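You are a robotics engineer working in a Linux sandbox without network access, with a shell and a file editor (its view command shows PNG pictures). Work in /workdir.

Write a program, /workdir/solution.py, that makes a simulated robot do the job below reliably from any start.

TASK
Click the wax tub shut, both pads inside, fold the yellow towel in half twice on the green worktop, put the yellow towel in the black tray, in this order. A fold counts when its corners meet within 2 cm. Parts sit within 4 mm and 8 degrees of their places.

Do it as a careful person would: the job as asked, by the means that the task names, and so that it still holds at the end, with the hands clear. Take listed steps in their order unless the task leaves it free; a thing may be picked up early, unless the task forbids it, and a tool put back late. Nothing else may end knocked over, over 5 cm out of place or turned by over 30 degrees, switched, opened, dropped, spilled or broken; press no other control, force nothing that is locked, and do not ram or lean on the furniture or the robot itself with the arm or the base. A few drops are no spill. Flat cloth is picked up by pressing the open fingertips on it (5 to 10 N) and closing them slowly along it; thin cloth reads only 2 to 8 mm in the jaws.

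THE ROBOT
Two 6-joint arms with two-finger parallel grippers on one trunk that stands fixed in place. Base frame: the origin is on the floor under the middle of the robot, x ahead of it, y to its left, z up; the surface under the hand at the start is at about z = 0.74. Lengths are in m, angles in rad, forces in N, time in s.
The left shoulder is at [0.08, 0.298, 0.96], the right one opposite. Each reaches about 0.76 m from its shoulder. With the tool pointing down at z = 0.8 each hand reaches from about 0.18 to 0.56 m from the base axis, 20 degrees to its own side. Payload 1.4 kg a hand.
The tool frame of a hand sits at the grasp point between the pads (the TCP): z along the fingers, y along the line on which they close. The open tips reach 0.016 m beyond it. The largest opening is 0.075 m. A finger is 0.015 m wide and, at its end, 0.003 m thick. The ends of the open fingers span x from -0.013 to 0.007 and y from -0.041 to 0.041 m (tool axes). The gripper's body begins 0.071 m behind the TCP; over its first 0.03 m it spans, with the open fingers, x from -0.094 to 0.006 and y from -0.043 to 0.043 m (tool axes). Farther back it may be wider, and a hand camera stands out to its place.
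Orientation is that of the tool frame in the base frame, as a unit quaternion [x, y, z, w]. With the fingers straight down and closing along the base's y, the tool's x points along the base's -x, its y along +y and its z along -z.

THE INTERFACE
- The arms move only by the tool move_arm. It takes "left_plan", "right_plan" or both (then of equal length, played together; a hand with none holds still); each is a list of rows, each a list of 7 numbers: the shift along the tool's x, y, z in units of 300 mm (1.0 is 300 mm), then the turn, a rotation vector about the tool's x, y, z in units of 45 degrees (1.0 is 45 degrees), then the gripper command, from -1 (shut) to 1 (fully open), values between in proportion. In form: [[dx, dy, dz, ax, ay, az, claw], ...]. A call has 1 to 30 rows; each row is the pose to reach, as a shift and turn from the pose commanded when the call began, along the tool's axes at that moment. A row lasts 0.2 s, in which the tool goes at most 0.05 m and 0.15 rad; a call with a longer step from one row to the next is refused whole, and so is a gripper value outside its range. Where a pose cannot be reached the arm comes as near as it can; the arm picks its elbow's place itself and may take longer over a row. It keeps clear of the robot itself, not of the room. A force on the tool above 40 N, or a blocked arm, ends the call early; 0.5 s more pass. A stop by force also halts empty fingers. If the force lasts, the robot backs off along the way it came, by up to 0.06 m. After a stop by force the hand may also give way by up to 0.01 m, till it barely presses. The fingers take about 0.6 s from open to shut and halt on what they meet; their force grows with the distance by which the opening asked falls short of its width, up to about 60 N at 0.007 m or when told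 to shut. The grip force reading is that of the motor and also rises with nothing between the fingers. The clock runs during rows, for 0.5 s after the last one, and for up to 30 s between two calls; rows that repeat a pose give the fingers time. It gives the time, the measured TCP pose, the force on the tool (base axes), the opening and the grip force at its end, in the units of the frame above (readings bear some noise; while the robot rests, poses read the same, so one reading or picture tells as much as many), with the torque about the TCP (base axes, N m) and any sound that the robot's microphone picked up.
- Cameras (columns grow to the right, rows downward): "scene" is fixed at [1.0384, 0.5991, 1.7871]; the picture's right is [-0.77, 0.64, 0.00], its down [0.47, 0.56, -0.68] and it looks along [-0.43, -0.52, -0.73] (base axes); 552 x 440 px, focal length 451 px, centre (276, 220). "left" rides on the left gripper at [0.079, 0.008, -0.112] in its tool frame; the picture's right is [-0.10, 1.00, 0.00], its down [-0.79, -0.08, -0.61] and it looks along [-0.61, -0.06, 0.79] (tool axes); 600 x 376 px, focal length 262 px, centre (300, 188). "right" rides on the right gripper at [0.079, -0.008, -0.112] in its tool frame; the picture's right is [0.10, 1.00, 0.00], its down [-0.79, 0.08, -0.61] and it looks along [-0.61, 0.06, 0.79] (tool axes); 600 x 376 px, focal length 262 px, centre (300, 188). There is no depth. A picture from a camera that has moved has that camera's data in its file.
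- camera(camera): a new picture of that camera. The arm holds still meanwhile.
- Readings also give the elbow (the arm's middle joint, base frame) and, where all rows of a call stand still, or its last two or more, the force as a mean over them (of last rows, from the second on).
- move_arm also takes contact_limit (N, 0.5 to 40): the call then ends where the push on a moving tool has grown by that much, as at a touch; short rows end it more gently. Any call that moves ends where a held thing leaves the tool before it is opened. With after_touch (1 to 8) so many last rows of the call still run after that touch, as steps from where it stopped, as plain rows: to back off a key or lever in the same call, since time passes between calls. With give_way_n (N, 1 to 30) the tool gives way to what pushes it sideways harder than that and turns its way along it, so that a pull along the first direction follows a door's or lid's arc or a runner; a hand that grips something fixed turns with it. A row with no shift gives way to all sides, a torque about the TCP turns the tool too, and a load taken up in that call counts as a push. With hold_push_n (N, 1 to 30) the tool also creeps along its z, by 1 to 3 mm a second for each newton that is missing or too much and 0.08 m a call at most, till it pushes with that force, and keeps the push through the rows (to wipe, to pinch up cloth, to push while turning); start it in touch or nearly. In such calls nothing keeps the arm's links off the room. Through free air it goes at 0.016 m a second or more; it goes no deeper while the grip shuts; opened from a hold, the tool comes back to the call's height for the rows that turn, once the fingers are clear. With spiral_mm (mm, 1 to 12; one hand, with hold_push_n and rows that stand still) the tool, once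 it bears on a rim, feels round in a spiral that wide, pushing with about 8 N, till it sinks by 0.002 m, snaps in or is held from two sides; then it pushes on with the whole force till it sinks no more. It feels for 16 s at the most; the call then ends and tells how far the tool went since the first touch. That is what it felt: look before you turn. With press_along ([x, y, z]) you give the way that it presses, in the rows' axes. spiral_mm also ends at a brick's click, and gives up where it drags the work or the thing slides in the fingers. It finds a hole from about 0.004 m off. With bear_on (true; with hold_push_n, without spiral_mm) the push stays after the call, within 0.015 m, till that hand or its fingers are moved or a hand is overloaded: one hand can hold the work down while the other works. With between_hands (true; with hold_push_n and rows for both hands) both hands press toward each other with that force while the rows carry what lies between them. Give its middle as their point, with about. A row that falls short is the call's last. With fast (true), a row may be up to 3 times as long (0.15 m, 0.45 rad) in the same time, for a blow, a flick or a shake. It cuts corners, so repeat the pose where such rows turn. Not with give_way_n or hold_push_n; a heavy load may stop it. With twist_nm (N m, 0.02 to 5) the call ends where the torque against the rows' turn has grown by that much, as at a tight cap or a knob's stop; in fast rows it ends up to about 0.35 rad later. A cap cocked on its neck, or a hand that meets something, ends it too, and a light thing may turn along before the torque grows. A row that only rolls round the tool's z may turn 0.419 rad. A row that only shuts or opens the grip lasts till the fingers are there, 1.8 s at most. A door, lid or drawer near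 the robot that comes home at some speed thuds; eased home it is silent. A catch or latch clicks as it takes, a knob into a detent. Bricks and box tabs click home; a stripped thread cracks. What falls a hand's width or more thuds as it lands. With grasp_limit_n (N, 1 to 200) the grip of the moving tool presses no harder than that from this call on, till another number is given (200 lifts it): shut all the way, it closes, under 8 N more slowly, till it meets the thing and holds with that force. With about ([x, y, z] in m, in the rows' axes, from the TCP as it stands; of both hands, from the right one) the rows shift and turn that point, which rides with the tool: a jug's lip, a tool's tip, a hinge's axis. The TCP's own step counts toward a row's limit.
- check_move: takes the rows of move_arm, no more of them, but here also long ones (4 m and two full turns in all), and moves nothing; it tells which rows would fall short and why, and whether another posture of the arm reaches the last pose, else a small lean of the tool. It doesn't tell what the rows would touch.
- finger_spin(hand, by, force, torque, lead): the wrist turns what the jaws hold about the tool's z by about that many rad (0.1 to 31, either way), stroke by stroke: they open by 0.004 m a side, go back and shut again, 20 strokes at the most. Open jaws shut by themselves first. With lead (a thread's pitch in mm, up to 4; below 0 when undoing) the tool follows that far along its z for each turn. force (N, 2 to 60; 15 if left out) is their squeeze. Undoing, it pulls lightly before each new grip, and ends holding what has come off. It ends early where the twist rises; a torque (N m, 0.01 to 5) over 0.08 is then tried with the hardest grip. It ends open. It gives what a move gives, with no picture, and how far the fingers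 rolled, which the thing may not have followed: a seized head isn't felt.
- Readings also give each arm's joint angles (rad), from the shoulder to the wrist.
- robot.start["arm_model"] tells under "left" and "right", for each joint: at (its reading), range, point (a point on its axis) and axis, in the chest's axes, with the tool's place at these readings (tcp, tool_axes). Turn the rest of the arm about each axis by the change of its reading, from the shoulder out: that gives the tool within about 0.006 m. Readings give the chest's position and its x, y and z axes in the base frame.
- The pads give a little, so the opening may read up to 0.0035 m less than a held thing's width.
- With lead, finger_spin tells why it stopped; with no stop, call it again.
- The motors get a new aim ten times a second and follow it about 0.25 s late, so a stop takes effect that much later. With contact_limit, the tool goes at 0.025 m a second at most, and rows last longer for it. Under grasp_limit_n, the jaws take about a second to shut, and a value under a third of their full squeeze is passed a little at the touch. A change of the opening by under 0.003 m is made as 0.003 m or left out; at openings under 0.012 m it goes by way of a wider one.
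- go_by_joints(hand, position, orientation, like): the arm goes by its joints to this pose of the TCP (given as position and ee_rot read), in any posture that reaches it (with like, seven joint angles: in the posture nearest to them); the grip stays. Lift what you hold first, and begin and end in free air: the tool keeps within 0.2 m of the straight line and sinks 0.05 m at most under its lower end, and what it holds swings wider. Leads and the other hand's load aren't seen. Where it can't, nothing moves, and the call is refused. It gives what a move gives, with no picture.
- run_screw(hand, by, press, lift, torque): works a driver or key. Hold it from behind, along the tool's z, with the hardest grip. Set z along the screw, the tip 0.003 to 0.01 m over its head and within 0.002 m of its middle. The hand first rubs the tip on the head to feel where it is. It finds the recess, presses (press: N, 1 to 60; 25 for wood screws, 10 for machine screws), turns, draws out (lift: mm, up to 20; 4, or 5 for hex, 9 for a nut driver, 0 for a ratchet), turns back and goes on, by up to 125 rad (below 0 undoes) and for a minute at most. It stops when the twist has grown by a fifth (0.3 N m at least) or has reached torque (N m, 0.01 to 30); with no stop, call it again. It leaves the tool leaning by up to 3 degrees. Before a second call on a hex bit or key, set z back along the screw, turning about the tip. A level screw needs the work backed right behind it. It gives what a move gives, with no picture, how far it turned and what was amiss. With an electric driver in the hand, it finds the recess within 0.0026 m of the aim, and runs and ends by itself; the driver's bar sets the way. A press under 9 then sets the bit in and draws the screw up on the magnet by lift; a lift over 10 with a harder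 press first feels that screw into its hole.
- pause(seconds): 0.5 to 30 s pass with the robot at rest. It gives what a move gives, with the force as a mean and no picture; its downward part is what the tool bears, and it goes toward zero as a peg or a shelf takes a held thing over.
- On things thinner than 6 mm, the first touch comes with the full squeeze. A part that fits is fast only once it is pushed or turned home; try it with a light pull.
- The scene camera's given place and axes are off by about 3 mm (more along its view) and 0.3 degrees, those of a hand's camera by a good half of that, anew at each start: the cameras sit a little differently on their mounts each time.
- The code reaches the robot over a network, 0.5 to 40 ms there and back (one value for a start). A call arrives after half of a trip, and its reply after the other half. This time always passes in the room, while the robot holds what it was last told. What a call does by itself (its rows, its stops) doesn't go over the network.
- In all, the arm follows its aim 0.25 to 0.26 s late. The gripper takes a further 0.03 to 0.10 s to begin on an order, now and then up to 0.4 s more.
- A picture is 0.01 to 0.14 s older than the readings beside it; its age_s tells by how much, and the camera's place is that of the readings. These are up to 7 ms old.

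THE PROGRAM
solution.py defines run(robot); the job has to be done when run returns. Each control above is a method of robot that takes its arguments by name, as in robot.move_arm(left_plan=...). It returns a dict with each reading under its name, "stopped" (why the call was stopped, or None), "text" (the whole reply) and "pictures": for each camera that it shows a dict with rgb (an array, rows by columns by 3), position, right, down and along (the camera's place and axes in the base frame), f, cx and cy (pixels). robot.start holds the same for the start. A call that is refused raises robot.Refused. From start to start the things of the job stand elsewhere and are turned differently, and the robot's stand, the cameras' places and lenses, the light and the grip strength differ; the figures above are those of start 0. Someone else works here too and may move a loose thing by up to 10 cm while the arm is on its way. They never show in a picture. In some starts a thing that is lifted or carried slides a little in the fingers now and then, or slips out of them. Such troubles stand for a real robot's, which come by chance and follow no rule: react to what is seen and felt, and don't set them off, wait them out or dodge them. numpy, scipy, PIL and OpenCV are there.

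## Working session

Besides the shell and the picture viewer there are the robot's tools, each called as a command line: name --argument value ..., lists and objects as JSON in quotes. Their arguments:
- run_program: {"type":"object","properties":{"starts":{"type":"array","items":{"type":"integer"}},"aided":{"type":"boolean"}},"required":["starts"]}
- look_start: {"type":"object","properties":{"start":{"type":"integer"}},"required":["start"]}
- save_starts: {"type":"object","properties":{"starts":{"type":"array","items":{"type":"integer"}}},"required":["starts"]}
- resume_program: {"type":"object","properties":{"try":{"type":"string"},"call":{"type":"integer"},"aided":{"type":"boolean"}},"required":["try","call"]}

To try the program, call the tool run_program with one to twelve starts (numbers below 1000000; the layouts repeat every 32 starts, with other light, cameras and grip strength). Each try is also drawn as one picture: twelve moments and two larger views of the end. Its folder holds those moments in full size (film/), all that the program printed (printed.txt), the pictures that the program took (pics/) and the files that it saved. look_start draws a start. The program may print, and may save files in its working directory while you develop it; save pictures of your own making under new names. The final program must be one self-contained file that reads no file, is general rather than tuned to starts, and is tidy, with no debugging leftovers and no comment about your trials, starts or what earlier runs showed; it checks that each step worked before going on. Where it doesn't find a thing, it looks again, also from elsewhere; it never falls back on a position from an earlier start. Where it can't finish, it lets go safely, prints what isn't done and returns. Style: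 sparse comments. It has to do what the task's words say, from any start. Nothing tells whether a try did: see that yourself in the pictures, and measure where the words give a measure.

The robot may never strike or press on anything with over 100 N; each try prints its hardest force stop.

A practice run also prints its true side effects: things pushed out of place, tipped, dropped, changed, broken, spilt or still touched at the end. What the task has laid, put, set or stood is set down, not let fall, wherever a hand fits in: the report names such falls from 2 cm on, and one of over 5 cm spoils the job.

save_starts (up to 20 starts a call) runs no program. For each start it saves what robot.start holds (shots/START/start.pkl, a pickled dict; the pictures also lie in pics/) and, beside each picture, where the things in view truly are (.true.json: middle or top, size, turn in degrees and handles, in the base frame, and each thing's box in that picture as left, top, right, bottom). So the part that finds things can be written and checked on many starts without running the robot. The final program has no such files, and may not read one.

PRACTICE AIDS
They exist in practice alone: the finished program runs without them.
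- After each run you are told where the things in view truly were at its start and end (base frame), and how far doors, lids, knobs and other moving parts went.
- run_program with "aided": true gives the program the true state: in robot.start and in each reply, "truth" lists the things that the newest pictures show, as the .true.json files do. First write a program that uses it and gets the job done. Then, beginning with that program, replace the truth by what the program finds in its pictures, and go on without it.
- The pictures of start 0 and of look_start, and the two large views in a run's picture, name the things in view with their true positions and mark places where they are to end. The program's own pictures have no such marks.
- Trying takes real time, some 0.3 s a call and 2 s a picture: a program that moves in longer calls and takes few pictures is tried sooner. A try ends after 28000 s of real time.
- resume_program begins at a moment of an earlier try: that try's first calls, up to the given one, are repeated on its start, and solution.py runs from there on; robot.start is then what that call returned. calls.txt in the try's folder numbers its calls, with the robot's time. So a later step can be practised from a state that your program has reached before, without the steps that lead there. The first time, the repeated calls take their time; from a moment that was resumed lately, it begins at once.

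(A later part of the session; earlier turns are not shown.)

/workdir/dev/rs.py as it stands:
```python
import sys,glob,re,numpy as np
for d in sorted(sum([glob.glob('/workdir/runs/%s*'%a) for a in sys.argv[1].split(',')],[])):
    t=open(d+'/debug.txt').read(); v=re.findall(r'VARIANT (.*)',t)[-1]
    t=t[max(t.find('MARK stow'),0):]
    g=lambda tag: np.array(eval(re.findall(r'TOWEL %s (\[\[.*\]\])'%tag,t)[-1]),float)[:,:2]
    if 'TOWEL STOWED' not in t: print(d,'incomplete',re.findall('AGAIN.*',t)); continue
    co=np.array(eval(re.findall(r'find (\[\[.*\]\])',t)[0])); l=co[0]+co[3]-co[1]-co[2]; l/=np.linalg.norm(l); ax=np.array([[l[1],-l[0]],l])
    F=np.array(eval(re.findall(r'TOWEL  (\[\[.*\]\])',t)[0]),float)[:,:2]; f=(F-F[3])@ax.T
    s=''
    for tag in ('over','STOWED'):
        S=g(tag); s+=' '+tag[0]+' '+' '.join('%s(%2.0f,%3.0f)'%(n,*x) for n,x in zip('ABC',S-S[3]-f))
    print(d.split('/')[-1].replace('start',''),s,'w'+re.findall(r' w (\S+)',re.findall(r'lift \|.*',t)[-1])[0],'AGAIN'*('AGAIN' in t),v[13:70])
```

run_program --starts '[300,301,302,303,304,305,306,307,308,309,310,311]' --aided true

```text
start 300: the program ran to its end; ended at 119 s after 103 calls; force stops 0; side effects: none; picture: runs/105_start300/film.png
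truly, at the start (base frame, m): wax tub middle [0.291, 0.423, 0.772], turned 179.0 degrees; wax pad middle [0.339, 0.567, 0.748], turned 116.0 degrees; wax pad middle [0.33, 0.327, 0.748], turned -132.0 degrees; tub lid middle [0.546, 0.355, 0.747], turned 164.0 degrees; yellow towel middle [0.479, 0.054, 0.744], its own corners [[0.289, 0.209, 0.744], [0.315, -0.134, 0.743], [0.671, -0.109, 0.745], [0.641, 0.245, 0.744]], 98% lying open; green worktop top [0.552, 0.05, 0.74], turned -90.0 degrees; black tray top [0.41, -0.3, 0.744], turned -90.0 degrees; black tray middle [0.41, -0.3, 0.76], turned -90.0 degrees
truly, at the end (base frame, m): wax tub middle [0.291, 0.423, 0.772], turned 179.0 degrees; wax pad middle [0.339, 0.567, 0.748], turned 116.0 degrees; wax pad middle [0.33, 0.327, 0.748], turned -132.0 degrees; tub lid middle [0.546, 0.355, 0.747], turned 164.0 degrees; yellow towel middle [0.408, -0.302, 0.756], its own corners [[0.484, -0.216, 0.752], [0.488, -0.204, 0.748], [0.492, -0.214, 0.762], [0.489, -0.218, 0.747]], 27% lying open; green worktop top [0.552, 0.05, 0.74], turned -90.0 degrees; black tray top [0.41, -0.3, 0.744], turned -90.0 degrees; black tray middle [0.41, -0.3, 0.76], turned -90.0 degrees

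start 301: the program ran to its end; ended at 125 s after 109 calls; force stops 0; side effects: none; picture: runs/105_start301/film.png
truly, at the start (base frame, m): wax tub middle [0.321, 0.298, 0.772], turned 103.0 degrees; wax pad middle [0.533, 0.477, 0.748], turned 91.0 degrees; wax pad middle [0.515, 0.34, 0.748], turned 45.0 degrees; tub lid middle [0.343, 0.492, 0.747], turned -7.0 degrees; yellow towel middle [0.552, 0.073, 0.744], its own corners [[0.38, 0.248, 0.744], [0.368, -0.095, 0.743], [0.725, -0.111, 0.745], [0.734, 0.245, 0.744]], 98% lying open; green worktop top [0.602, 0.05, 0.74], turned -90.0 degrees; black tray top [0.46, -0.3, 0.744], turned -90.0 degrees; black tray middle [0.46, -0.3, 0.76], turned -90.0 degrees
truly, at the end (base frame, m): wax tub middle [0.321, 0.298, 0.772], turned 103.0 degrees; wax pad middle [0.533, 0.477, 0.748], turned 91.0 degrees; wax pad middle [0.515, 0.34, 0.748], turned 45.0 degrees; tub lid middle [0.343, 0.492, 0.747], turned -7.0 degrees; yellow towel middle [0.459, -0.291, 0.756], its own corners [[0.53, -0.198, 0.752], [0.537, -0.194, 0.755], [0.544, -0.206, 0.763], [0.539, -0.198, 0.747]], 27% lying open; green worktop top [0.602, 0.05, 0.74], turned -90.0 degrees; black tray top [0.46, -0.3, 0.744], turned -90.0 degrees; black tray middle [0.46, -0.3, 0.76], turned -90.0 degrees

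start 302: the program ran to its end; ended at 116 s after 103 calls; force stops 0; side effects: none; picture: runs/105_start302/film.png
truly, at the start (base frame, m): wax tub middle [0.494, 0.207, 0.772], turned 133.0 degrees; wax pad middle [0.29, 0.193, 0.748], turned 155.0 degrees; wax pad middle [0.461, 0.355, 0.748], turned -132.0 degrees; tub lid middle [0.321, 0.313, 0.747], turned 43.0 degrees; yellow towel middle [0.458, -0.081, 0.744], its own corners [[0.256, 0.058, 0.744], [0.31, -0.281, 0.743], [0.663, -0.228, 0.745], [0.604, 0.123, 0.744]], 98% lying open; green worktop top [0.552, -0.1, 0.74], turned -90.0 degrees; black tray top [0.41, -0.45, 0.744], turned -90.0 degrees; red tray middle [0.31, 0.81, 0.753], turned -90.0 degrees
truly, at the end (base frame, m): wax tub middle [0.494, 0.207, 0.772], turned 133.0 degrees; wax pad middle [0.29, 0.193, 0.748], turned 155.0 degrees; wax pad middle [0.461, 0.355, 0.748], turned -132.0 degrees; tub lid middle [0.321, 0.313, 0.747], turned 43.0 degrees; yellow towel middle [0.415, -0.451, 0.756], its own corners [[0.488, -0.357, 0.752], [0.495, -0.357, 0.755], [0.502, -0.37, 0.764], [0.492, -0.358, 0.747]], 26% lying open; green worktop top [0.552, -0.1, 0.74], turned -90.0 degrees; black tray top [0.41, -0.45, 0.744], turned -90.0 degrees; black tray middle [0.41, -0.45, 0.76], turned -90.0 degrees

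start 303: the program ran to its end; ended at 163 s after 128 calls; force stops 0; side effects: none; picture: runs/105_start303/film.png
truly, at the start (base frame, m): wax tub middle [0.274, 0.189, 0.772], turned -72.0 degrees; wax pad middle [0.563, 0.268, 0.748], turned 122.0 degrees; wax pad middle [0.241, 0.109, 0.748], turned -9.0 degrees; tub lid middle [0.316, 0.079, 0.747], turned -176.0 degrees; yellow towel middle [0.492, -0.143, 0.744], its own corners [[0.287, -0.008, 0.744], [0.347, -0.346, 0.743], [0.699, -0.286, 0.745], [0.634, 0.064, 0.744]], 98% lying open; green worktop top [0.502, -0.15, 0.74], turned -90.0 degrees; black tray top [0.36, -0.5, 0.744], turned -90.0 degrees; black tray middle [0.36, -0.5, 0.76], turned -90.0 degrees
truly, at the end (base frame, m): wax tub middle [0.274, 0.189, 0.772], turned -72.0 degrees; wax pad middle [0.563, 0.268, 0.748], turned 122.0 degrees; wax pad middle [0.241, 0.109, 0.748], turned -9.0 degrees; tub lid middle [0.316, 0.079, 0.747], turned -176.0 degrees; yellow towel middle [0.362, -0.51, 0.756], its own corners [[0.436, -0.421, 0.751], [0.436, -0.406, 0.752], [0.444, -0.417, 0.762], [0.44, -0.424, 0.747]], 27% lying open; green worktop top [0.502, -0.15, 0.74], turned -90.0 degrees; black tray top [0.36, -0.5, 0.744], turned -90.0 degrees; black tray middle [0.36, -0.5, 0.76], turned -90.0 degrees

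start 304: the program ran to its end; ended at 112 s after 104 calls; force stops 0; side effects: none; picture: runs/105_start304/film.png
truly, at the start (base frame, m): wax tub middle [0.318, 0.327, 0.772], turned 90.0 degrees; wax pad middle [0.619, 0.377, 0.748], turned 49.0 degrees; wax pad middle [0.52, 0.328, 0.748], turned 89.0 degrees; tub lid middle [0.348, 0.503, 0.747], turned -145.0 degrees; yellow towel middle [0.446, 0.048, 0.744], its own corners [[0.258, 0.206, 0.744], [0.278, -0.137, 0.743], [0.635, -0.119, 0.745], [0.611, 0.236, 0.744]], 97% lying open; green worktop top [0.552, 0.0, 0.74], turned -90.0 degrees; black tray top [0.41, -0.35, 0.744], turned -90.0 degrees; black tray middle [0.41, -0.35, 0.76], turned -90.0 degrees
truly, at the end (base frame, m): wax tub middle [0.318, 0.327, 0.772], turned 90.0 degrees; wax pad middle [0.619, 0.377, 0.748], turned 49.0 degrees; wax pad middle [0.52, 0.328, 0.748], turned 89.0 degrees; tub lid middle [0.348, 0.503, 0.747], turned -145.0 degrees; yellow towel middle [0.411, -0.339, 0.756], its own corners [[0.488, -0.249, 0.752], [0.483, -0.237, 0.757], [0.488, -0.251, 0.765], [0.491, -0.249, 0.747]], 26% lying open; green worktop top [0.552, 0.0, 0.74], turned -90.0 degrees; black tray top [0.41, -0.35, 0.744], turned -90.0 degrees; black tray middle [0.41, -0.35, 0.76], turned -90.0 degrees

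start 305: the program ran to its end; ended at 147 s after 119 calls; force stops 0; side effects: none; picture: runs/105_start305/film.png
truly, at the start (base frame, m): wax tub middle [0.53, 0.262, 0.772], turned 104.0 degrees; wax pad middle [0.428, 0.327, 0.748], turned 67.0 degrees; wax pad middle [0.315, 0.404, 0.748], turned 23.0 degrees; tub lid middle [0.322, 0.304, 0.747], turned -85.0 degrees; yellow towel middle [0.539, 0.043, 0.744], its own corners [[0.351, 0.201, 0.744], [0.371, -0.142, 0.743], [0.728, -0.124, 0.745], [0.704, 0.231, 0.744]], 98% lying open; green worktop top [0.602, 0.0, 0.74], turned -90.0 degrees; black tray top [0.46, -0.35, 0.744], turned -90.0 degrees; black tray middle [0.46, -0.35, 0.76], turned -90.0 degrees
truly, at the end (base frame, m): wax tub middle [0.53, 0.262, 0.772], turned 104.0 degrees; wax pad middle [0.428, 0.327, 0.748], turned 67.0 degrees; wax pad middle [0.315, 0.404, 0.748], turned 23.0 degrees; tub lid middle [0.322, 0.304, 0.747], turned -85.0 degrees; yellow towel middle [0.461, -0.355, 0.756], its own corners [[0.53, -0.257, 0.753], [0.538, -0.256, 0.756], [0.544, -0.272, 0.762], [0.536, -0.256, 0.747]], 26% lying open; green worktop top [0.602, 0.0, 0.74], turned -90.0 degrees; black tray top [0.46, -0.35, 0.744], turned -90.0 degrees; black tray middle [0.46, -0.35, 0.76], turned -90.0 degrees

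start 306: the program ran to its end; ended at 114 s after 101 calls; force stops 0; side effects: none; picture: runs/105_start306/film.png
truly, at the start (base frame, m): wax tub middle [0.49, 0.23, 0.772], turned 114.0 degrees; wax pad middle [0.279, 0.173, 0.748], turned 61.0 degrees; wax pad middle [0.478, 0.42, 0.748], turned 56.0 degrees; tub lid middle [0.282, 0.287, 0.747], turned -72.0 degrees; yellow towel middle [0.465, -0.098, 0.744], its own corners [[0.271, 0.052, 0.744], [0.305, -0.29, 0.743], [0.661, -0.257, 0.745], [0.622, 0.097, 0.744]], 98% lying open; green worktop top [0.552, -0.1, 0.74], turned -90.0 degrees; black tray top [0.41, -0.45, 0.744], turned -90.0 degrees
truly, at the end (base frame, m): wax tub middle [0.49, 0.23, 0.772], turned 114.0 degrees; wax pad middle [0.279, 0.173, 0.748], turned 61.0 degrees; wax pad middle [0.478, 0.42, 0.748], turned 56.0 degrees; tub lid middle [0.282, 0.287, 0.747], turned -72.0 degrees; yellow towel middle [0.416, -0.442, 0.756], its own corners [[0.487, -0.35, 0.752], [0.497, -0.347, 0.754], [0.5, -0.359, 0.766], [0.493, -0.35, 0.747]], 26% lying open; green worktop top [0.552, -0.1, 0.74], turned -90.0 degrees; black tray top [0.41, -0.45, 0.744], turned -90.0 degrees; black tray middle [0.41, -0.45, 0.76], turned -90.0 degrees

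start 307: the program ran to its end; ended at 124 s after 110 calls; force stops 0; side effects: none; picture: runs/105_start307/film.png
truly, at the start (base frame, m): wax tub middle [0.488, 0.405, 0.772], turned 141.0 degrees; wax pad middle [0.659, 0.239, 0.748], turned 0.0 degrees; wax pad middle [0.575, 0.167, 0.748], turned 83.0 degrees; tub lid middle [0.394, 0.114, 0.747], turned 21.0 degrees; yellow towel middle [0.594, -0.083, 0.744], its own corners [[0.394, 0.059, 0.744], [0.442, -0.281, 0.743], [0.796, -0.234, 0.745], [0.744, 0.118, 0.744]], 98% lying open; green worktop top [0.652, -0.1, 0.74], turned -90.0 degrees; black tray top [0.51, -0.45, 0.744], turned -90.0 degrees; red tray middle [0.41, 0.81, 0.753], turned -90.0 degrees
truly, at the end (base frame, m): wax tub middle [0.488, 0.405, 0.772], turned 141.0 degrees; wax pad middle [0.659, 0.239, 0.748], turned 0.0 degrees; wax pad middle [0.575, 0.167, 0.748], turned 83.0 degrees; tub lid middle [0.394, 0.114, 0.747], turned 21.0 degrees; yellow towel middle [0.511, -0.445, 0.756], its own corners [[0.588, -0.356, 0.752], [0.589, -0.346, 0.757], [0.592, -0.36, 0.764], [0.593, -0.358, 0.747]], 26% lying open; green worktop top [0.652, -0.1, 0.74], turned -90.0 degrees; black tray top [0.51, -0.45, 0.744], turned -90.0 degrees; black tray middle [0.51, -0.45, 0.76], turned -90.0 degrees
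Not done: laying the towel in the tray (the towel doesn't lie inside the tray).

start 308: the program ran to its end; ended at 135 s after 105 calls; force stops 0; side effects: none; picture: runs/105_start308/film.png
truly, at the start (base frame, m): wax tub middle [0.353, 0.288, 0.772], turned -43.0 degrees; wax pad middle [0.306, 0.179, 0.748], turned -144.0 degrees; wax pad middle [0.528, 0.341, 0.748], turned 2.0 degrees; tub lid middle [0.339, 0.379, 0.747], turned -93.0 degrees; yellow towel middle [0.458, -0.028, 0.744], its own corners [[0.264, 0.123, 0.744], [0.298, -0.219, 0.743], [0.653, -0.187, 0.745], [0.616, 0.166, 0.744]], 97% lying open; green worktop top [0.552, -0.05, 0.74], turned -90.0 degrees; black tray top [0.41, -0.4, 0.744], turned -90.0 degrees
truly, at the end (base frame, m): wax tub middle [0.353, 0.288, 0.772], turned -43.0 degrees; wax pad middle [0.306, 0.179, 0.748], turned -144.0 degrees; wax pad middle [0.528, 0.341, 0.748], turned 2.0 degrees; tub lid middle [0.339, 0.379, 0.747], turned -93.0 degrees; yellow towel middle [0.411, -0.405, 0.757], its own corners [[0.487, -0.321, 0.753], [0.489, -0.308, 0.751], [0.495, -0.319, 0.763], [0.486, -0.311, 0.747]], 26% lying open; green worktop top [0.552, -0.05, 0.74], turned -90.0 degrees; black tray top [0.41, -0.4, 0.744], turned -90.0 degrees; black tray middle [0.41, -0.4, 0.76], turned -90.0 degrees

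start 309: the program ran to its end; ended at 120 s after 103 calls; force stops 0; side effects: none; picture: runs/105_start309/film.png
truly, at the start (base frame, m): wax tub middle [0.29, 0.226, 0.772], turned -106.0 degrees; wax pad middle [0.328, 0.371, 0.748], turned -167.0 degrees; wax pad middle [0.631, 0.326, 0.748], turned -173.0 degrees; tub lid middle [0.398, 0.267, 0.747], turned -28.0 degrees; yellow towel middle [0.456, -0.043, 0.744], its own corners [[0.256, 0.098, 0.744], [0.305, -0.241, 0.743], [0.659, -0.193, 0.745], [0.605, 0.159, 0.744]], 98% lying open; green worktop top [0.552, -0.05, 0.74], turned -90.0 degrees; black tray top [0.41, -0.4, 0.744], turned -90.0 degrees
truly, at the end (base frame, m): wax tub middle [0.29, 0.226, 0.772], turned -106.0 degrees; wax pad middle [0.328, 0.371, 0.748], turned -167.0 degrees; wax pad middle [0.631, 0.326, 0.748], turned -173.0 degrees; tub lid middle [0.398, 0.267, 0.747], turned -28.0 degrees; yellow towel middle [0.412, -0.394, 0.756], its own corners [[0.493, -0.31, 0.752], [0.493, -0.294, 0.751], [0.499, -0.31, 0.764], [0.493, -0.312, 0.747]], 27% lying open; green worktop top [0.552, -0.05, 0.74], turned -90.0 degrees; black tray top [0.41, -0.4, 0.744], turned -90.0 degrees; black tray middle [0.41, -0.4, 0.76], turned -90.0 degrees

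start 310: the program ran to its end; ended at 186 s after 148 calls; force stops 0; side effects: none; picture: runs/105_start310/film.png
truly, at the start (base frame, m): wax tub middle [0.308, 0.513, 0.772], turned -179.0 degrees; wax pad middle [0.348, 0.246, 0.748], turned 36.0 degrees; wax pad middle [0.491, 0.424, 0.748], turned 131.0 degrees; tub lid middle [0.335, 0.374, 0.747], turned -47.0 degrees; yellow towel middle [0.431, 0.003, 0.744], its own corners [[0.233, 0.148, 0.744], [0.276, -0.192, 0.743], [0.631, -0.151, 0.745], [0.584, 0.202, 0.744]], 98% lying open; green worktop top [0.502, 0.0, 0.74], turned -90.0 degrees; black tray top [0.36, -0.35, 0.744], turned -90.0 degrees
truly, at the end (base frame, m): wax tub middle [0.308, 0.513, 0.772], turned -179.0 degrees; wax pad middle [0.348, 0.246, 0.748], turned 36.0 degrees; wax pad middle [0.491, 0.424, 0.748], turned 131.0 degrees; tub lid middle [0.335, 0.374, 0.747], turned -47.0 degrees; yellow towel middle [0.363, -0.355, 0.757], its own corners [[0.436, -0.261, 0.753], [0.436, -0.257, 0.759], [0.443, -0.268, 0.764], [0.439, -0.257, 0.747]], 26% lying open; green worktop top [0.502, 0.0, 0.74], turned -90.0 degrees; black tray top [0.36, -0.35, 0.744], turned -90.0 degrees; black tray middle [0.36, -0.35, 0.76], turned -90.0 degrees

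start 311: the program ran to its end; ended at 111 s after 100 calls; force stops 0; side effects: none; picture: runs/105_start311/film.png
truly, at the start (base frame, m): wax tub middle [0.305, 0.269, 0.772], turned 70.0 degrees; wax pad middle [0.513, 0.287, 0.748], turned 16.0 degrees; wax pad middle [0.473, 0.436, 0.748], turned 115.0 degrees; tub lid middle [0.309, 0.426, 0.747], turned -157.0 degrees; yellow towel middle [0.521, 0.004, 0.744], its own corners [[0.313, 0.134, 0.744], [0.381, -0.202, 0.743], [0.731, -0.135, 0.745], [0.659, 0.213, 0.744]], 98% lying open; green worktop top [0.552, 0.0, 0.74], turned -90.0 degrees; black tray top [0.41, -0.35, 0.744], turned -90.0 degrees; black tray middle [0.41, -0.35, 0.76], turned -90.0 degrees
truly, at the end (base frame, m): wax tub middle [0.305, 0.269, 0.772], turned 70.0 degrees; wax pad middle [0.513, 0.287, 0.748], turned 16.0 degrees; wax pad middle [0.473, 0.436, 0.748], turned 115.0 degrees; tub lid middle [0.309, 0.426, 0.747], turned -157.0 degrees; yellow towel middle [0.413, -0.348, 0.756], its own corners [[0.485, -0.252, 0.752], [0.487, -0.248, 0.756], [0.494, -0.262, 0.764], [0.49, -0.255, 0.747]], 26% lying open; green worktop top [0.552, 0.0, 0.74], turned -90.0 degrees; black tray top [0.41, -0.35, 0.744], turned -90.0 degrees; black tray middle [0.41, -0.35, 0.76], turned -90.0 degrees
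```

```bash
cd /workdir && python3 dev/d2.py 105; python3 dev/rs.py 105; grep -H "AGAIN\|stowed" runs/105_*/debug.txt | cut -c1-200
```

```text
 300 -15   5   4  13  16 -91  -5  -4  11   0  12  -1   3  14   4  14  16 12 
 301 -10  -2  -1  14  14 -91  -4   1  -0 -11  14  -2   5   4  -8  16  16 42 23 
 302  -7   1   2  13  13 -88  -1  -3   3  -9  12   3  10   1 -12  19   0 12 
 303  -5   2  -4  14  14 -89  -0   4  11   5  11  -4   4  18   7  18   0 22 AGAIN
 304  -7   3  -1  13  13 -90 -11  -9  12  -0  16  -8  -3  12  -2  15   8 7 
 305  -8   0  -1   8   8 -82  -0  -0  -1 -11  14   2   8   0 -16  21   4 15 AGAIN
 306  -5  -0  -5  16  17 -89   4  -3   1  -7  10   4   7   3  -9  16   0 10 
 307 -15   7   2  11  17 -83  -4  -9  14   2  15  -4  -1  12  -2  14   4 3 
 308  -5  -5   2  11  11 -90  -2  -2   7   2  12   3   9   3  -8  13   0 22 
 309   0   3  -3  14  14 -88  -5   1  18  -0  19   0   6  18   2  18   0 19 
 310  -3   8  -3  16  16 -90  -5  -0  10   3  11  -3   4   0 -11  13   8 5 AGAIN
 311  -6   1  -3  11  11 -89  -4  -2   5 -10  15  -3   4   7  -7  16   8 16 
       a  ya   b  yb  m1 tip exB exC eyB eyC  m2 sxB sxC syB syC  mS pitch
      -7   2  -1  13  14 -88  -3  -2   8  -3  14  -1   5   8  -5  16   5
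     4.3 3.5 2.9 2.1 2.5 2.7 3.5 3.6 5.8 5.7 2.3 3.5 3.7 6.5 6.7 2.3 5.7
105_300  o A( 5, -1) B( 5,  4) C( 8,  4) S A( 5, -1) B( 4,  3) C( 7,  4) w12.4  'r1': (0.146, 0.1475), 'k1': (0.11, 0.14), 'lim1': (-0.03
105_301  o A( 1,  2) B( 2,  4) C( 5,  3) S A( 1,  2) B( 2,  4) C( 4,  3) w13.4  'r1': (0.146, 0.1475), 'k1': (0.11, 0.14), 'lim1': (-0.03
105_302  o A( 1,  0) B( 4, -2) C(13, -3) S A( 1,  0) B( 4, -2) C(13, -3) w12.9  'r1': (0.146, 0.1475), 'k1': (0.11, 0.14), 'lim1': (-0.03
105_303  o A( 1,  1) B(-3,  7) C( 1,  4) S A( 1,  1) B(-4,  7) C( 0,  3) w13.0 AGAIN 'r1': (0.146, 0.1475), 'k1': (0.11, 0.14), 'lim1': (-0.03
105_304  o A( 2, -0) B( 4, -1) C( 5,  0) S A( 3, -0) B( 3,  0) C( 6, -2) w13.9  'r1': (0.146, 0.1475), 'k1': (0.11, 0.14), 'lim1': (-0.03
105_305  o A( 2, -3) B( 3,  1) C( 9, -5) S A( 2, -3) B( 2,  1) C( 9, -5) w12.4 AGAIN 'r1': (0.146, 0.1475), 'k1': (0.11, 0.14), 'lim1': (-0.03
105_306  o A( 1,  1) B(-0,  2) C(10, -2) S A( 0,  1) B(-0,  2) C(10, -2) w13.6  'r1': (0.146, 0.1475), 'k1': (0.11, 0.14), 'lim1': (-0.03
105_307  o A( 7,  1) B( 7,  1) C( 7,  1) S A( 6,  0) B( 6,  1) C( 8, -0) w13.0  'r1': (0.146, 0.1475), 'k1': (0.11, 0.14), 'lim1': (-0.03
105_308  o A( 6, -5) B( 5, -4) C(10, -9) S A( 6, -5) B( 5, -4) C(11,-10) w12.3  'r1': (0.146, 0.1475), 'k1': (0.11, 0.14), 'lim1': (-0.03
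105_309  o A(-0,  0) B( 6,  0) C( 5,  2) S A(-0,  0) B( 5,  0) C( 5,  2) w12.1  'r1': (0.146, 0.1475), 'k1': (0.11, 0.14), 'lim1': (-0.03
105_310  o A(-1,-10) B( 3, -9) C( 6,-14) S A(-1,-10) B( 2,-10) C( 4,-14) w11.4 AGAIN 'r1': (0.146, 0.1475), 'k1': (0.11, 0.14), 'lim1': (-0.03
105_311  o A( 1,  2) B( 2,  2) C( 5,  4) S A( 1,  2) B( 1,  2) C( 6,  3) w13.2  'r1': (0.146, 0.1475), 'k1': (0.11, 0.14), 'lim1': (-0.03
runs/105_start300/debug.txt: 118.6 stowed [[-86.7, -92.1], [95.8, 106.9]]
runs/105_start301/debug.txt: 124.4 stowed [[-90.0, -83.0], [102.9, 101.4]]
runs/105_start302/debug.txt: 115.8 stowed [[-79.3, -89.7], [102.1, 94.1]]
runs/105_start303/debug.txt: 118.0 AGAIN the jaws hold too few layers
runs/105_start303/debug.txt: 163.2 stowed [[-89.2, -101.8], [103.1, 97.4]]
runs/105_start304/debug.txt: 112.2 stowed [[-85.7, -76.8], [111.0, 108.0]]
runs/105_start305/debug.txt:  97.4 AGAIN the jaws hold too few layers
runs/105_start305/debug.txt: 146.3 stowed [[-86.8, -96.3], [96.9, 87.7]]
runs/105_start306/debug.txt: 114.2 stowed [[-79.4, -79.9], [114.2, 105.1]]
runs/105_start307/debug.txt: 124.3 stowed [[-84.7, -83.2], [162.0, 691.5]]
runs/105_start308/debug.txt: 135.0 stowed [[-88.2, -97.2], [91.8, 99.1]]
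runs/105_start309/debug.txt: 119.8 stowed [[-86.2, -84.9], [93.3, 102.7]]
runs/105_start310/debug.txt:  34.5 AGAIN the towel has slipped
runs/105_start310/debug.txt: 144.9 AGAIN the jaws hold too few layers
runs/105_start310/debug.txt: 185.5 stowed [[-86.9, -94.2], [99.4, 87.7]]
runs/105_start311/debug.txt: 111.0 stowed [[-84.9, -91.2], [111.1, 104.8]]
```

View /workdir/runs/105_start307/film.png

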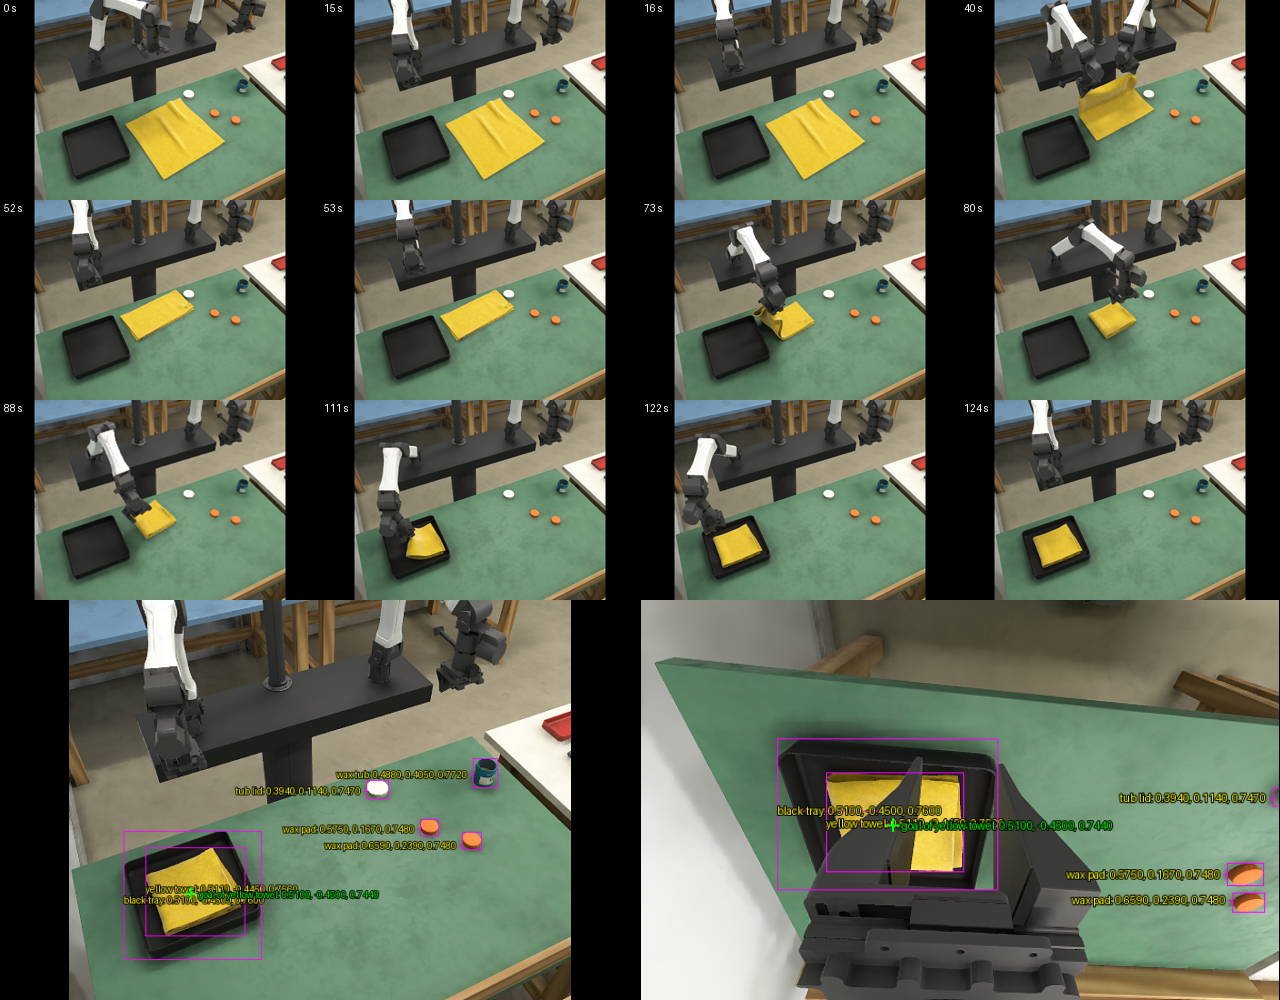

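```bash
cd /workdir && cat src/b_vision.py
```

```text
def chroma(rgb):
    f = np.log(np.maximum(rgb, 0) + 8.0)
    return np.stack([f[..., 0] - f[..., 1], f[..., 2] - f[..., 1], f[..., 1]], -1)


def is_colour(kind, tone):
    """tone: log red/green, log blue/green and log brightness, each less that of the worktop."""
    r, b, light = tone[..., 0], tone[..., 1], tone[..., 2]
    if kind == "green":
        return (np.abs(r) < 0.16) & (np.abs(b) < 0.14)
    if kind == "pad":
        return (r > 0.64) & (b < 0.05)
    if kind == "towel":
        return (r > 0.22) & (r < 0.64) & (b < -0.15) & (light > -0.7)
    if kind == "lid":
        return (r > 0.14) & (r < 0.5) & (b > 0.02) & (b < 0.35) & (light > -0.65)
    if kind == "white":
        return is_colour("lid", tone) & (light > 0.15)
    if kind == "tub":
        return (b - r > 0.42) & (b > 0.15)
    return (r > 0.1) & (r < 0.6) & (b > 0.03) & (light < -0.65)


class View:
    """One picture, with its camera's corrected pose."""

    def __init__(self, picture, arm=None, scene_fix=np.zeros(6)):
        self.rgb = picture["rgb"].astype(np.float32)
        self.f, self.centre = picture["f"], np.array([picture["cx"], picture["cy"]]) - 0.5
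        self.arm = arm
        p = np.array(picture["position"], float)
        R = Rotation.from_matrix(np.c_[picture["right"], picture["down"], picture["along"]]).as_matrix()
        if arm:
            hand_p, hand_R, _ = arm.chain(arm.motor)
            self.q, p, R = arm.q, hand_R.T @ (p - hand_p) - TIP, hand_R.T @ R
        self.mount = (p, R)
        self.aim(scene_fix)
        tone = chroma(cv2.GaussianBlur(self.rgb, (0, 0), 0.8))
        greenish = tone[(tone[..., 0] < -0.08) & (tone[..., 1] < -0.05) & (tone[..., 2] > 3.9)]
        self.green = np.median(greenish, 0) if len(greenish) > 300 else np.array([-0.3, -0.2, 4.8])
        self.tone = tone - self.green

    def aim(self, scene_fix):
        p, R = self.mount
        if self.arm:
            hand_p, hand_R, _ = self.arm.fk(self.q)
            self.p, self.R = hand_p + hand_R @ p, hand_R @ R
        else:
            self.p, self.R = p + scene_fix[:3], rot(scene_fix[3:]) @ R

    def pixel(self, points):
        d = (np.asarray(points) - self.p) @ self.R
        return self.centre + self.f * d[..., :2] / np.maximum(d[..., 2:], 1e-3)

    def ray(self, pixels):
        d = (np.asarray(pixels, float) - self.centre) / self.f
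        return np.concatenate([d, np.ones_like(d[..., :1])], -1) @ self.R.T

    def place(self, pixels, z):
        d = self.ray(pixels)
        return self.p + d * (z - self.p[2]) / np.minimum(d[..., 2:], -1e-3)

    def mask(self, kind):
        return is_colour(kind, self.tone).astype(np.uint8)

    def bare(self, shape):
        """The share of a shape in the picture that shows only worktop or towel."""
        tone = self.tone[shape > 0]
        return np.mean(is_colour("green", tone) | is_colour("towel", tone)) if len(tone) > 30 else 0.0

    def towel_mask(self):
        """Yellow patches within the arms' range; wood is redder and darker."""
        mask = cv2.morphologyEx(self.mask("towel"), cv2.MORPH_OPEN, np.ones((3, 3), np.uint8))
        count, labels, stats, middles = cv2.connectedComponentsWithStats(mask)
        keep = np.zeros(count, np.uint8)
        for i in range(1, count):
            if stats[i, cv2.CC_STAT_AREA] > 200:
                x, y, _ = self.place(middles[i], TABLE)
                r, b, light = np.median(self.tone[labels == i], 0)
                keep[i] = 0.1 < x < 0.8 and abs(y) < 0.65 and b < -0.27 and light > -0.25 and r < 0.58
        return keep[labels]

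    def edges(self, pixels, normals, reach, accept):
        """The strongest colour step along each normal whose two sides pass accept(inner, outer)."""
        t = np.arange(-reach - 3, reach + 3.01, 0.5)
        side = np.c_[-normals[:, 1], normals[:, 0]]
        profile = 0
        for k in (-1, 0, 1):
            uv = (pixels[:, None] + t[None, :, None] * normals[:, None] + k * side[:, None]).astype(np.float32)
            profile = profile + cv2.remap(self.rgb, uv[..., 0], uv[..., 1], cv2.INTER_LINEAR,
                                          borderMode=cv2.BORDER_REPLICATE) / 3
        m = np.arange(6, len(t) - 6)
        inner = (profile[:, m - 3] + profile[:, m - 4] + profile[:, m - 5]) / 3
        outer = (profile[:, m + 3] + profile[:, m + 4] + profile[:, m + 5]) / 3
        size = np.linalg.norm(outer - inner, axis=2) + 1e-6
        change = (outer - inner) / size[..., None]
        strength = ((profile[:, m + 1] - profile[:, m - 1]) * change).sum(2)
        strength *= accept(chroma(inner) - self.green, chroma(outer) - self.green)
        i, k = np.arange(len(pixels)), strength.argmax(1)
        around = profile[i[:, None], m[k][:, None] + np.arange(-4, 5)] - inner[i, k][:, None]
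        share = np.clip((around * change[i, k][:, None]).sum(2) / size[i, k][:, None], 0, 1)
        found = pixels + (t[m[k]] + 0.5 * (4.5 - share.sum(1)))[:, None] * normals
        inside = np.all((found > 3) & (found < np.array(self.rgb.shape[1::-1]) - 4), axis=1)
        return found, (strength[i, k] > 2) & inside

    def border(self, mask, accept, reach=2):
        """Sub-pixel points on a mask's outline, and their outward normals."""
        lines = [c[:, 0] for c in cv2.findContours(mask, cv2.RETR_EXTERNAL, cv2.CHAIN_APPROX_NONE)[0]]
        if not lines:
            return np.zeros((0, 2)), np.zeros((0, 2))
        along = np.vstack([np.roll(c, -3, 0) - np.roll(c, 3, 0) for c in lines]).astype(float)
        normals = np.c_[-along[:, 1], along[:, 0]] / np.maximum(np.linalg.norm(along, axis=1), 1e-6)[:, None]
        found, good = self.edges(np.vstack(lines).astype(float), normals, reach, accept)
        return found[good], normals[good]

    def outline(self, mask, inside, z):
        """Places at height z where a mask's patches meet the bare worktop, and their outward normals."""
        found, normals = self.border(mask, lambda a, b: inside(a) & is_colour("green", b))
        u, v = np.clip((found + 6 * normals).round().astype(int), 0, np.array(mask.shape[::-1]) - 1).T
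        bare = is_colour("green", self.tone[v, u])
        found, normals = found[bare], normals[bare]
        places = self.place(found, z)
        out = np.cross(self.place(found + np.c_[-normals[:, 1], normals[:, 0]], z) - places, UP)
        out *= np.sign((out * (self.place(found + normals, z) - places)).sum(1))[:, None]
        return places, out / np.maximum(np.linalg.norm(out, axis=1), 1e-9)[:, None]

    def towel_border(self, z=CLOTH):
        return self.outline(self.towel_mask(), lambda tone: is_colour("towel", tone), z)


def fit_line(points, normal, scale):
    """Robust line n . p = d through points, starting from a normal."""
    d = np.median(points @ normal)
    for width in (4, 3, 2, 1, 1):
        weight = 1 / (1 + ((points @ normal - d) / (scale * width)) ** 2) ** 2
        middle = np.average(points, 0, weight)
        spread = ((points - middle) * weight[:, None]).T @ (points - middle)
        best = np.linalg.eigh(spread[:2, :2])[1][:, 0]
        normal = at(best * np.sign(best @ normal[:2]), 0)
        d = middle @ normal
    return normal, d


def find_corner(border, guess, normals, span=0.07, slack=0.025):
    """The corner near guess whose two edges face along normals; also the edges' true normals."""
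    places, out = border
    for _ in range(2):
        lines = []
        for n, other in (normals, normals[::-1]):
            offset = places - guess
            near = (out @ n > 0.85) & (np.abs(offset @ n) < slack) & (offset @ other < slack) & (offset @ other > -span)
            if near.sum() < 6 or np.ptp(places[near] @ other) < 0.012:
                return None
            lines.append(fit_line(places[near], n, 0.001))
        normals = [line[0] for line in lines]
        if abs(normals[0] @ normals[1]) > 0.5:
            return None
        guess = at(np.linalg.solve(np.array(normals)[:, :2], [line[1] for line in lines]), places[0, 2])
        slack = 0.008
    return guess, normals


def edge_line(border, point, normal, half=0.06, slack=0.03):
    """The stretch of outline near a point that faces along normal: its point abreast of that one, and its normal."""
    places, out = border
    along = np.cross(UP, normal)
    for slack in (slack, 0.006):
        offset = places - point
        near = (out @ normal > 0.85) & (np.abs(offset @ normal) < slack) & (np.abs(offset @ along) < half)
        if near.sum() < 10 or np.ptp(places[near] @ along) < 0.015:
            return None
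        found, d = fit_line(places[near], normal, 0.001)
        point = point + normal * (d - point @ found) / (normal @ found)
    return point, found


def rounded_edge(view, point, normal, radius, half, slack):
    """The outermost place, abreast of a point, of a rounded edge of the towel; its outline is where sight grazes it."""
    found = edge_line(view.towel_border(TABLE + radius), at(point, TABLE + radius), normal, half, slack)
    if not found:
        return None
    sight = view.p - found[0]
    return found[0] - normal * radius * (np.hypot(sight @ normal, sight[2]) / sight[2] - 1)


def towel_corners(view, z=CLOTH):
    """Near left, near right, far right and far left corner."""
    border = view.towel_border(z)
    places = border[0]
    places = places[(places[:, 0] > 0.1) & (places[:, 0] < 1.0) & (np.abs(places[:, 1]) < 0.7)]
    if len(places) < 60:
        return None
    middle, size, angle = cv2.minAreaRect((places[:, :2] * 1000).astype(np.float32))
    box = np.c_[cv2.boxPoints((middle, size, angle)) / 1000, np.full(4, z)]
    yaw = (np.radians(angle) + np.pi / 4) % (np.pi / 2) - np.pi / 4
    ahead, left = way(yaw), way(yaw + np.pi / 2)
    corners = []
    for a, b in ((-ahead, left), (-ahead, -left), (ahead, -left), (ahead, left)):
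        guess = box[np.argmax(box @ (a + b))]
        found = find_corner(border, guess, [a, b], span=0.12)
        corners.append(found[0] if found else guess)
    return np.array(corners)


def towel_axes(corners):
    left = unit(at(corners[0] + corners[3] - corners[1] - corners[2], 0))
    return np.cross(left, UP), left


def worktop_edge(view):
    """The x of the worktop's near edge."""
    labels, stats = cv2.connectedComponentsWithStats(cv2.erode(view.mask("green"), np.ones((3, 3), np.uint8)))[1:3]
    v, u = np.nonzero(labels == 1 + np.argmax(stats[1:, cv2.CC_STAT_AREA]))
    return np.percentile(view.place(np.c_[u, v], TABLE)[:, 0], 0.3) - 0.005


def gaps(kind, foot, frame, origin, rays):
    """By how much each ray misses a round thing; zero on its silhouette."""
    o, d = (origin - foot) @ frame, rays @ frame
    slope = d[..., :2] / np.minimum(d[..., 2:], -1e-3)
    nearest = o[2] - (slope @ o[:2]) / np.maximum((slope ** 2).sum(-1), 1e-9)
    return np.min([np.linalg.norm(o[:2] + slope * (np.clip(nearest, low, high) - o[2])[..., None], axis=-1) - radius
                   for radius, low, high in SHAPES[kind]], axis=0)


def silhouette(view, kind, foot, frame=np.eye(3)):
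    mask = np.zeros(view.rgb.shape[:2], np.uint8)
    ring = np.array([way(a) for a in np.linspace(0, 2 * np.pi, 48)])
    for radius, low, high in SHAPES[kind]:
        points = foot + np.vstack([ring * radius + UP * low, ring * radius + UP * high]) @ frame.T
        if np.all((points - view.p) @ view.R[:, 2] > 0.03):
            cv2.fillConvexPoly(mask, cv2.convexHull((view.pixel(points) * 16).astype(np.int32)), 1, shift=4)
    return mask


def fit_round(view, kind, foot, frame=np.eye(3), height=1e-4, reach=8, close=False):
    """Fits a round thing's foot, whose height may be off by so much. Returns it and the share of its outline seen."""
    def accept(inner, outer):
        if kind == "mouth":
            return (outer[..., 1] - outer[..., 0] > 0.4) & (inner[..., 1] - inner[..., 0] < outer[..., 1] - outer[..., 0] - 0.15)
        ground = is_colour("green", outer) | is_colour("towel", outer)
        if kind == "tub" and not close:
            return ground & ~is_colour("green", inner) & ~is_colour("towel", inner) & ~is_colour("pad", inner)
        if kind != "tub" and close:
            ground = (~is_colour(kind, outer) | (outer[..., 2] < inner[..., 2] - 0.2)) & ~is_colour("dark", outer)
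        return ground & is_colour(kind, inner)

    guess, share = foot, 0.0
    for reach in (reach, reach // 2, 2):
        mask = silhouette(view, kind, foot, frame)
        rays = view.ray(view.border(mask, accept, reach)[0])
        if len(rays) < 12:
            return foot, 0.0
        pixel = norm(foot - view.p) / view.f

        def misfit(x):
            return np.r_[gaps(kind, x, frame, view.p, rays) / pixel, (x - guess) @ frame[:, 2] / height]

        fit = least_squares(misfit, foot, loss=robust(len(rays), reach / 4), x_scale=1e-3)
        foot = fit.x
        share = (np.abs(fit.fun[:-1]) < 1.2).sum() / (3.2 * np.sqrt(mask.sum()))
    return foot, share


def robust(count, scale):
    """Cauchy loss on the first count residuals, squares on the rest."""
    def loss(z):
        k = np.where(np.arange(len(z)) < count, 1 / scale ** 2, 1e-9)
        return np.array([np.log1p(k * z) / k, 1 / (1 + k * z), -k / (1 + k * z) ** 2])
    return loss


def find_round(view, kind):
    """The feet of all such things that stand in plain view, the clearest first."""
    mask = cv2.morphologyEx(view.mask("white" if kind == "lid" else kind), cv2.MORPH_OPEN, np.ones((2, 2), np.uint8))
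    if kind == "tub":
        mask = cv2.morphologyEx(mask, cv2.MORPH_CLOSE, np.ones((5, 5), np.uint8))
    stats, middles = cv2.connectedComponentsWithStats(mask)[2:]
    found = []
    for i in 1 + np.flatnonzero(stats[1:, cv2.CC_STAT_AREA] > 15):
        foot = at(view.place(middles[i], TABLE + 0.6 * SHAPES[kind][0][2]), TABLE)
        if not (0.1 < foot[0] < 1.0 and abs(foot[1]) < 0.75):
            continue
        area = silhouette(view, kind, foot).sum()
        if (0.06 if kind == "tub" else 0.25) * area < stats[i, cv2.CC_STAT_AREA] < 2.3 * area:
            foot, share = fit_round(view, kind, foot, reach=int(np.clip(0.35 * np.sqrt(area), 4, 24)))
            found.append((share, foot))
    feet = []
    for share, foot in sorted(found, key=lambda item: -item[0]):
        if share > 0.35 and all(norm(foot - other) > 0.035 for other in feet):
            feet.append(foot)
    return feet


def filling(view, tub):
    """The height of the topmost pad's face in the open tub (0 without one), and how well a level pad fits the view."""
    v, u = np.nonzero(silhouette(view, "mouth", tub))
    orange = view.mask("pad")[v, u] > 0
    fits = [(1 - orange.mean(), 0.0)]
    for z in np.arange(0.037, 0.071, 0.002):
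        places = view.place(np.c_[u, v], tub[2] + z)[:, :2] - tub[:2]
        for shift in [np.zeros(2)] + [0.0017 * way(a)[:2] for a in np.arange(8) * np.pi / 4]:
            fits.append((np.mean((np.linalg.norm(places - shift, axis=1) < 0.0228) == orange), z))
    return max(fits)[::-1]


def calibrate(rig, views, corners):
    """Fits the arms' joint offsets and the scene camera's pose so that all views agree. Returns each arm's agreeing sightings."""
    spread = np.array([0.007, 0.007, 0.009, 0.06, 0.03, 0.03, 0.0025, 0.0025, 0.0025])
    marks = [("corner", corner) for corner in corners]
    marks += [(kind, foot) for kind in KINDS for foot in find_round(views[0], kind)]
    prior = np.r_[spread, spread, [0.004] * 3, [0.006] * 3, np.full(2 * len(marks), 0.1)]
    upright = np.array([0.0, 0.25, 1.6, 1.3, 1.57, 0.0])

    def apply(x):
        for arm, part in zip(rig.arms, (x[:9], x[9:18])):
            arm.offsets = part[:6]
            arm.shift = part[6:] + arm.chain(upright)[0] - arm.chain(upright + part[:6])[0]
        rig.scene_fix = x[18:24]
        for view in views:
            view.aim(rig.scene_fix)
        return np.array([place for _, place in marks]) + np.c_[x[24:].reshape(-1, 2), np.zeros(len(marks))]

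    def misfit(x):
        places = apply(x)
        return np.concatenate([(view.pixel(places[i]) - pixel) * weight for view, i, pixel, weight in seen] + [x / prior])

    x = np.zeros(len(prior))
    for slack in (0.06, 0.02, 0.012):
        places, seen = apply(x), []
        ahead, left = unit(places[3] - places[0]), unit(places[0] - places[1])
        for view in views:
            border = view.towel_border()
            for i, normals in enumerate(([-ahead, left], [-ahead, -left], [ahead, -left], [ahead, left])):
                found = find_corner(border, places[i], normals, 0.06 + slack, slack)
                if found:
                    blur = np.hypot(0.5, 0.002 * view.f / norm(found[0] - view.p))
                    seen.append((view, i, view.pixel(found[0]), 1 / blur))
            for kind in KINDS if slack < 0.05 else ():
                for foot in find_round(view, kind):
                    seen += [(view, i, view.pixel(foot), 1.5) for i in range(4, len(marks))
                             if marks[i][0] == kind and norm(foot - places[i]) < slack]
        x = least_squares(misfit, x, loss=robust(2 * len(seen), slack * 150), x_scale=prior, max_nfev=15).x
    errors = np.linalg.norm(misfit(x)[:2 * len(seen)].reshape(-1, 2), axis=1)
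    return [int(sum(view.arm is arm and error < 2.5 for (view, *_), error in zip(seen, errors))) for arm in rig.arms]


def peaks(values, width, count=3):
    """The places where values crowd, the densest first."""
    found = []
    while len(values) > 5 and len(found) < count:
        near = np.exp(-((values[:, None] - values) / width) ** 2)
        found.append(np.average(values, weights=near[near.sum(1).argmax()]))
        values = values[np.abs(values - found[-1]) > 3 * width]
    return found


def find_tray(view):
    """The middle and the turn of the dark square that lies on the worktop; part of it may be hidden."""
    mask = cv2.morphologyEx(view.mask("dark"), cv2.MORPH_OPEN, np.ones((3, 3), np.uint8))
    if view.arm:
        # The hand's own fingers are as dark.
        height, width = mask.shape
        cv2.fillConvexPoly(mask, np.int32([[0, 1], [0.3, 0.35], [0.7, 0.35], [1, 1]] * np.array([width, height])), 0)
    places, out = view.outline(mask, lambda tone: tone[..., 2] < -0.5, TABLE)
    # On the sides that face away from the camera the outline is the rim's.
    sight = view.p - places
    places = places + sight * (TRAY_RIM / sight[:, 2] * ((sight * out).sum(1) < 0))[:, None]
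    near = np.flatnonzero((places[:, 0] > 0.1) & (places[:, 0] < 0.85) & (places[:, 1] > -0.85) & (places[:, 1] < 0.1))
    near, options = near[::1 + len(near) // 500], []
    for turn in np.radians(np.arange(-44, 45)):
        axes = np.array([way(turn), way(turn + np.pi / 2)])
        spots, faces = places[near] @ axes.T, out[near] @ axes.T
        guesses = np.where(np.abs(faces) > 0.85, spots - np.sign(faces) * TRAY / 2, np.inf)
        for middle in product(*(peaks(column[np.isfinite(column)], 0.006) for column in guesses.T)):
            fits = np.exp(-((guesses - middle) / 0.006) ** 2) * (np.abs(spots - middle)[:, ::-1] < TRAY / 2)
            if min(np.ptp(spots[fits[:, k] > 0.5, 1 - k]) if fits[:, k].max() > 0.5 else 0 for k in (0, 1)) > 0.08:
                options.append((fits.sum(0).prod(), at(middle @ axes, TABLE), turn))
    trays = [(middle, turn) for _, middle, turn in sorted(options, key=lambda option: -option[0])[:20] if middle[0] > 0.25]
    return next((tray for tray in trays if shows_tray(view, tray)), None)


def shows_tray(view, tray):
    """Whether the view bears out that the tray lies there: no worktop shows within it."""
    middle, turn = tray
    rim = np.array([middle + UP * 0.02 + way(turn + a) * TRAY * 0.62 for a in np.radians([45, 135, 225, 315])])
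    inside = cv2.fillConvexPoly(np.zeros(view.rgb.shape[:2], np.uint8), view.pixel(rim).clip(-1e4, 1e4).astype(np.int32), 1) > 0
    return inside.any() and view.mask("green")[inside].mean() < 0.04


def beside(tray, p):
    """How far a place lies to the left of the tray."""
    middle, turn = tray
    return (p - middle) @ way(turn + np.pi / 2) - TRAY / 2


def towel_extent(view, tray):
    """How far the towel reaches from the tray's middle: its least and greatest place, ahead and to the left."""
    middle, turn = tray
    v, u = np.nonzero(view.towel_mask())
    places = (view.place(np.c_[u, v], TABLE + 0.025) - middle) @ np.array([way(turn), way(turn + np.pi / 2)]).T
    return np.percentile(places, [1, 99], axis=0) if len(places) > 300 else np.full((2, 2), np.inf)
```

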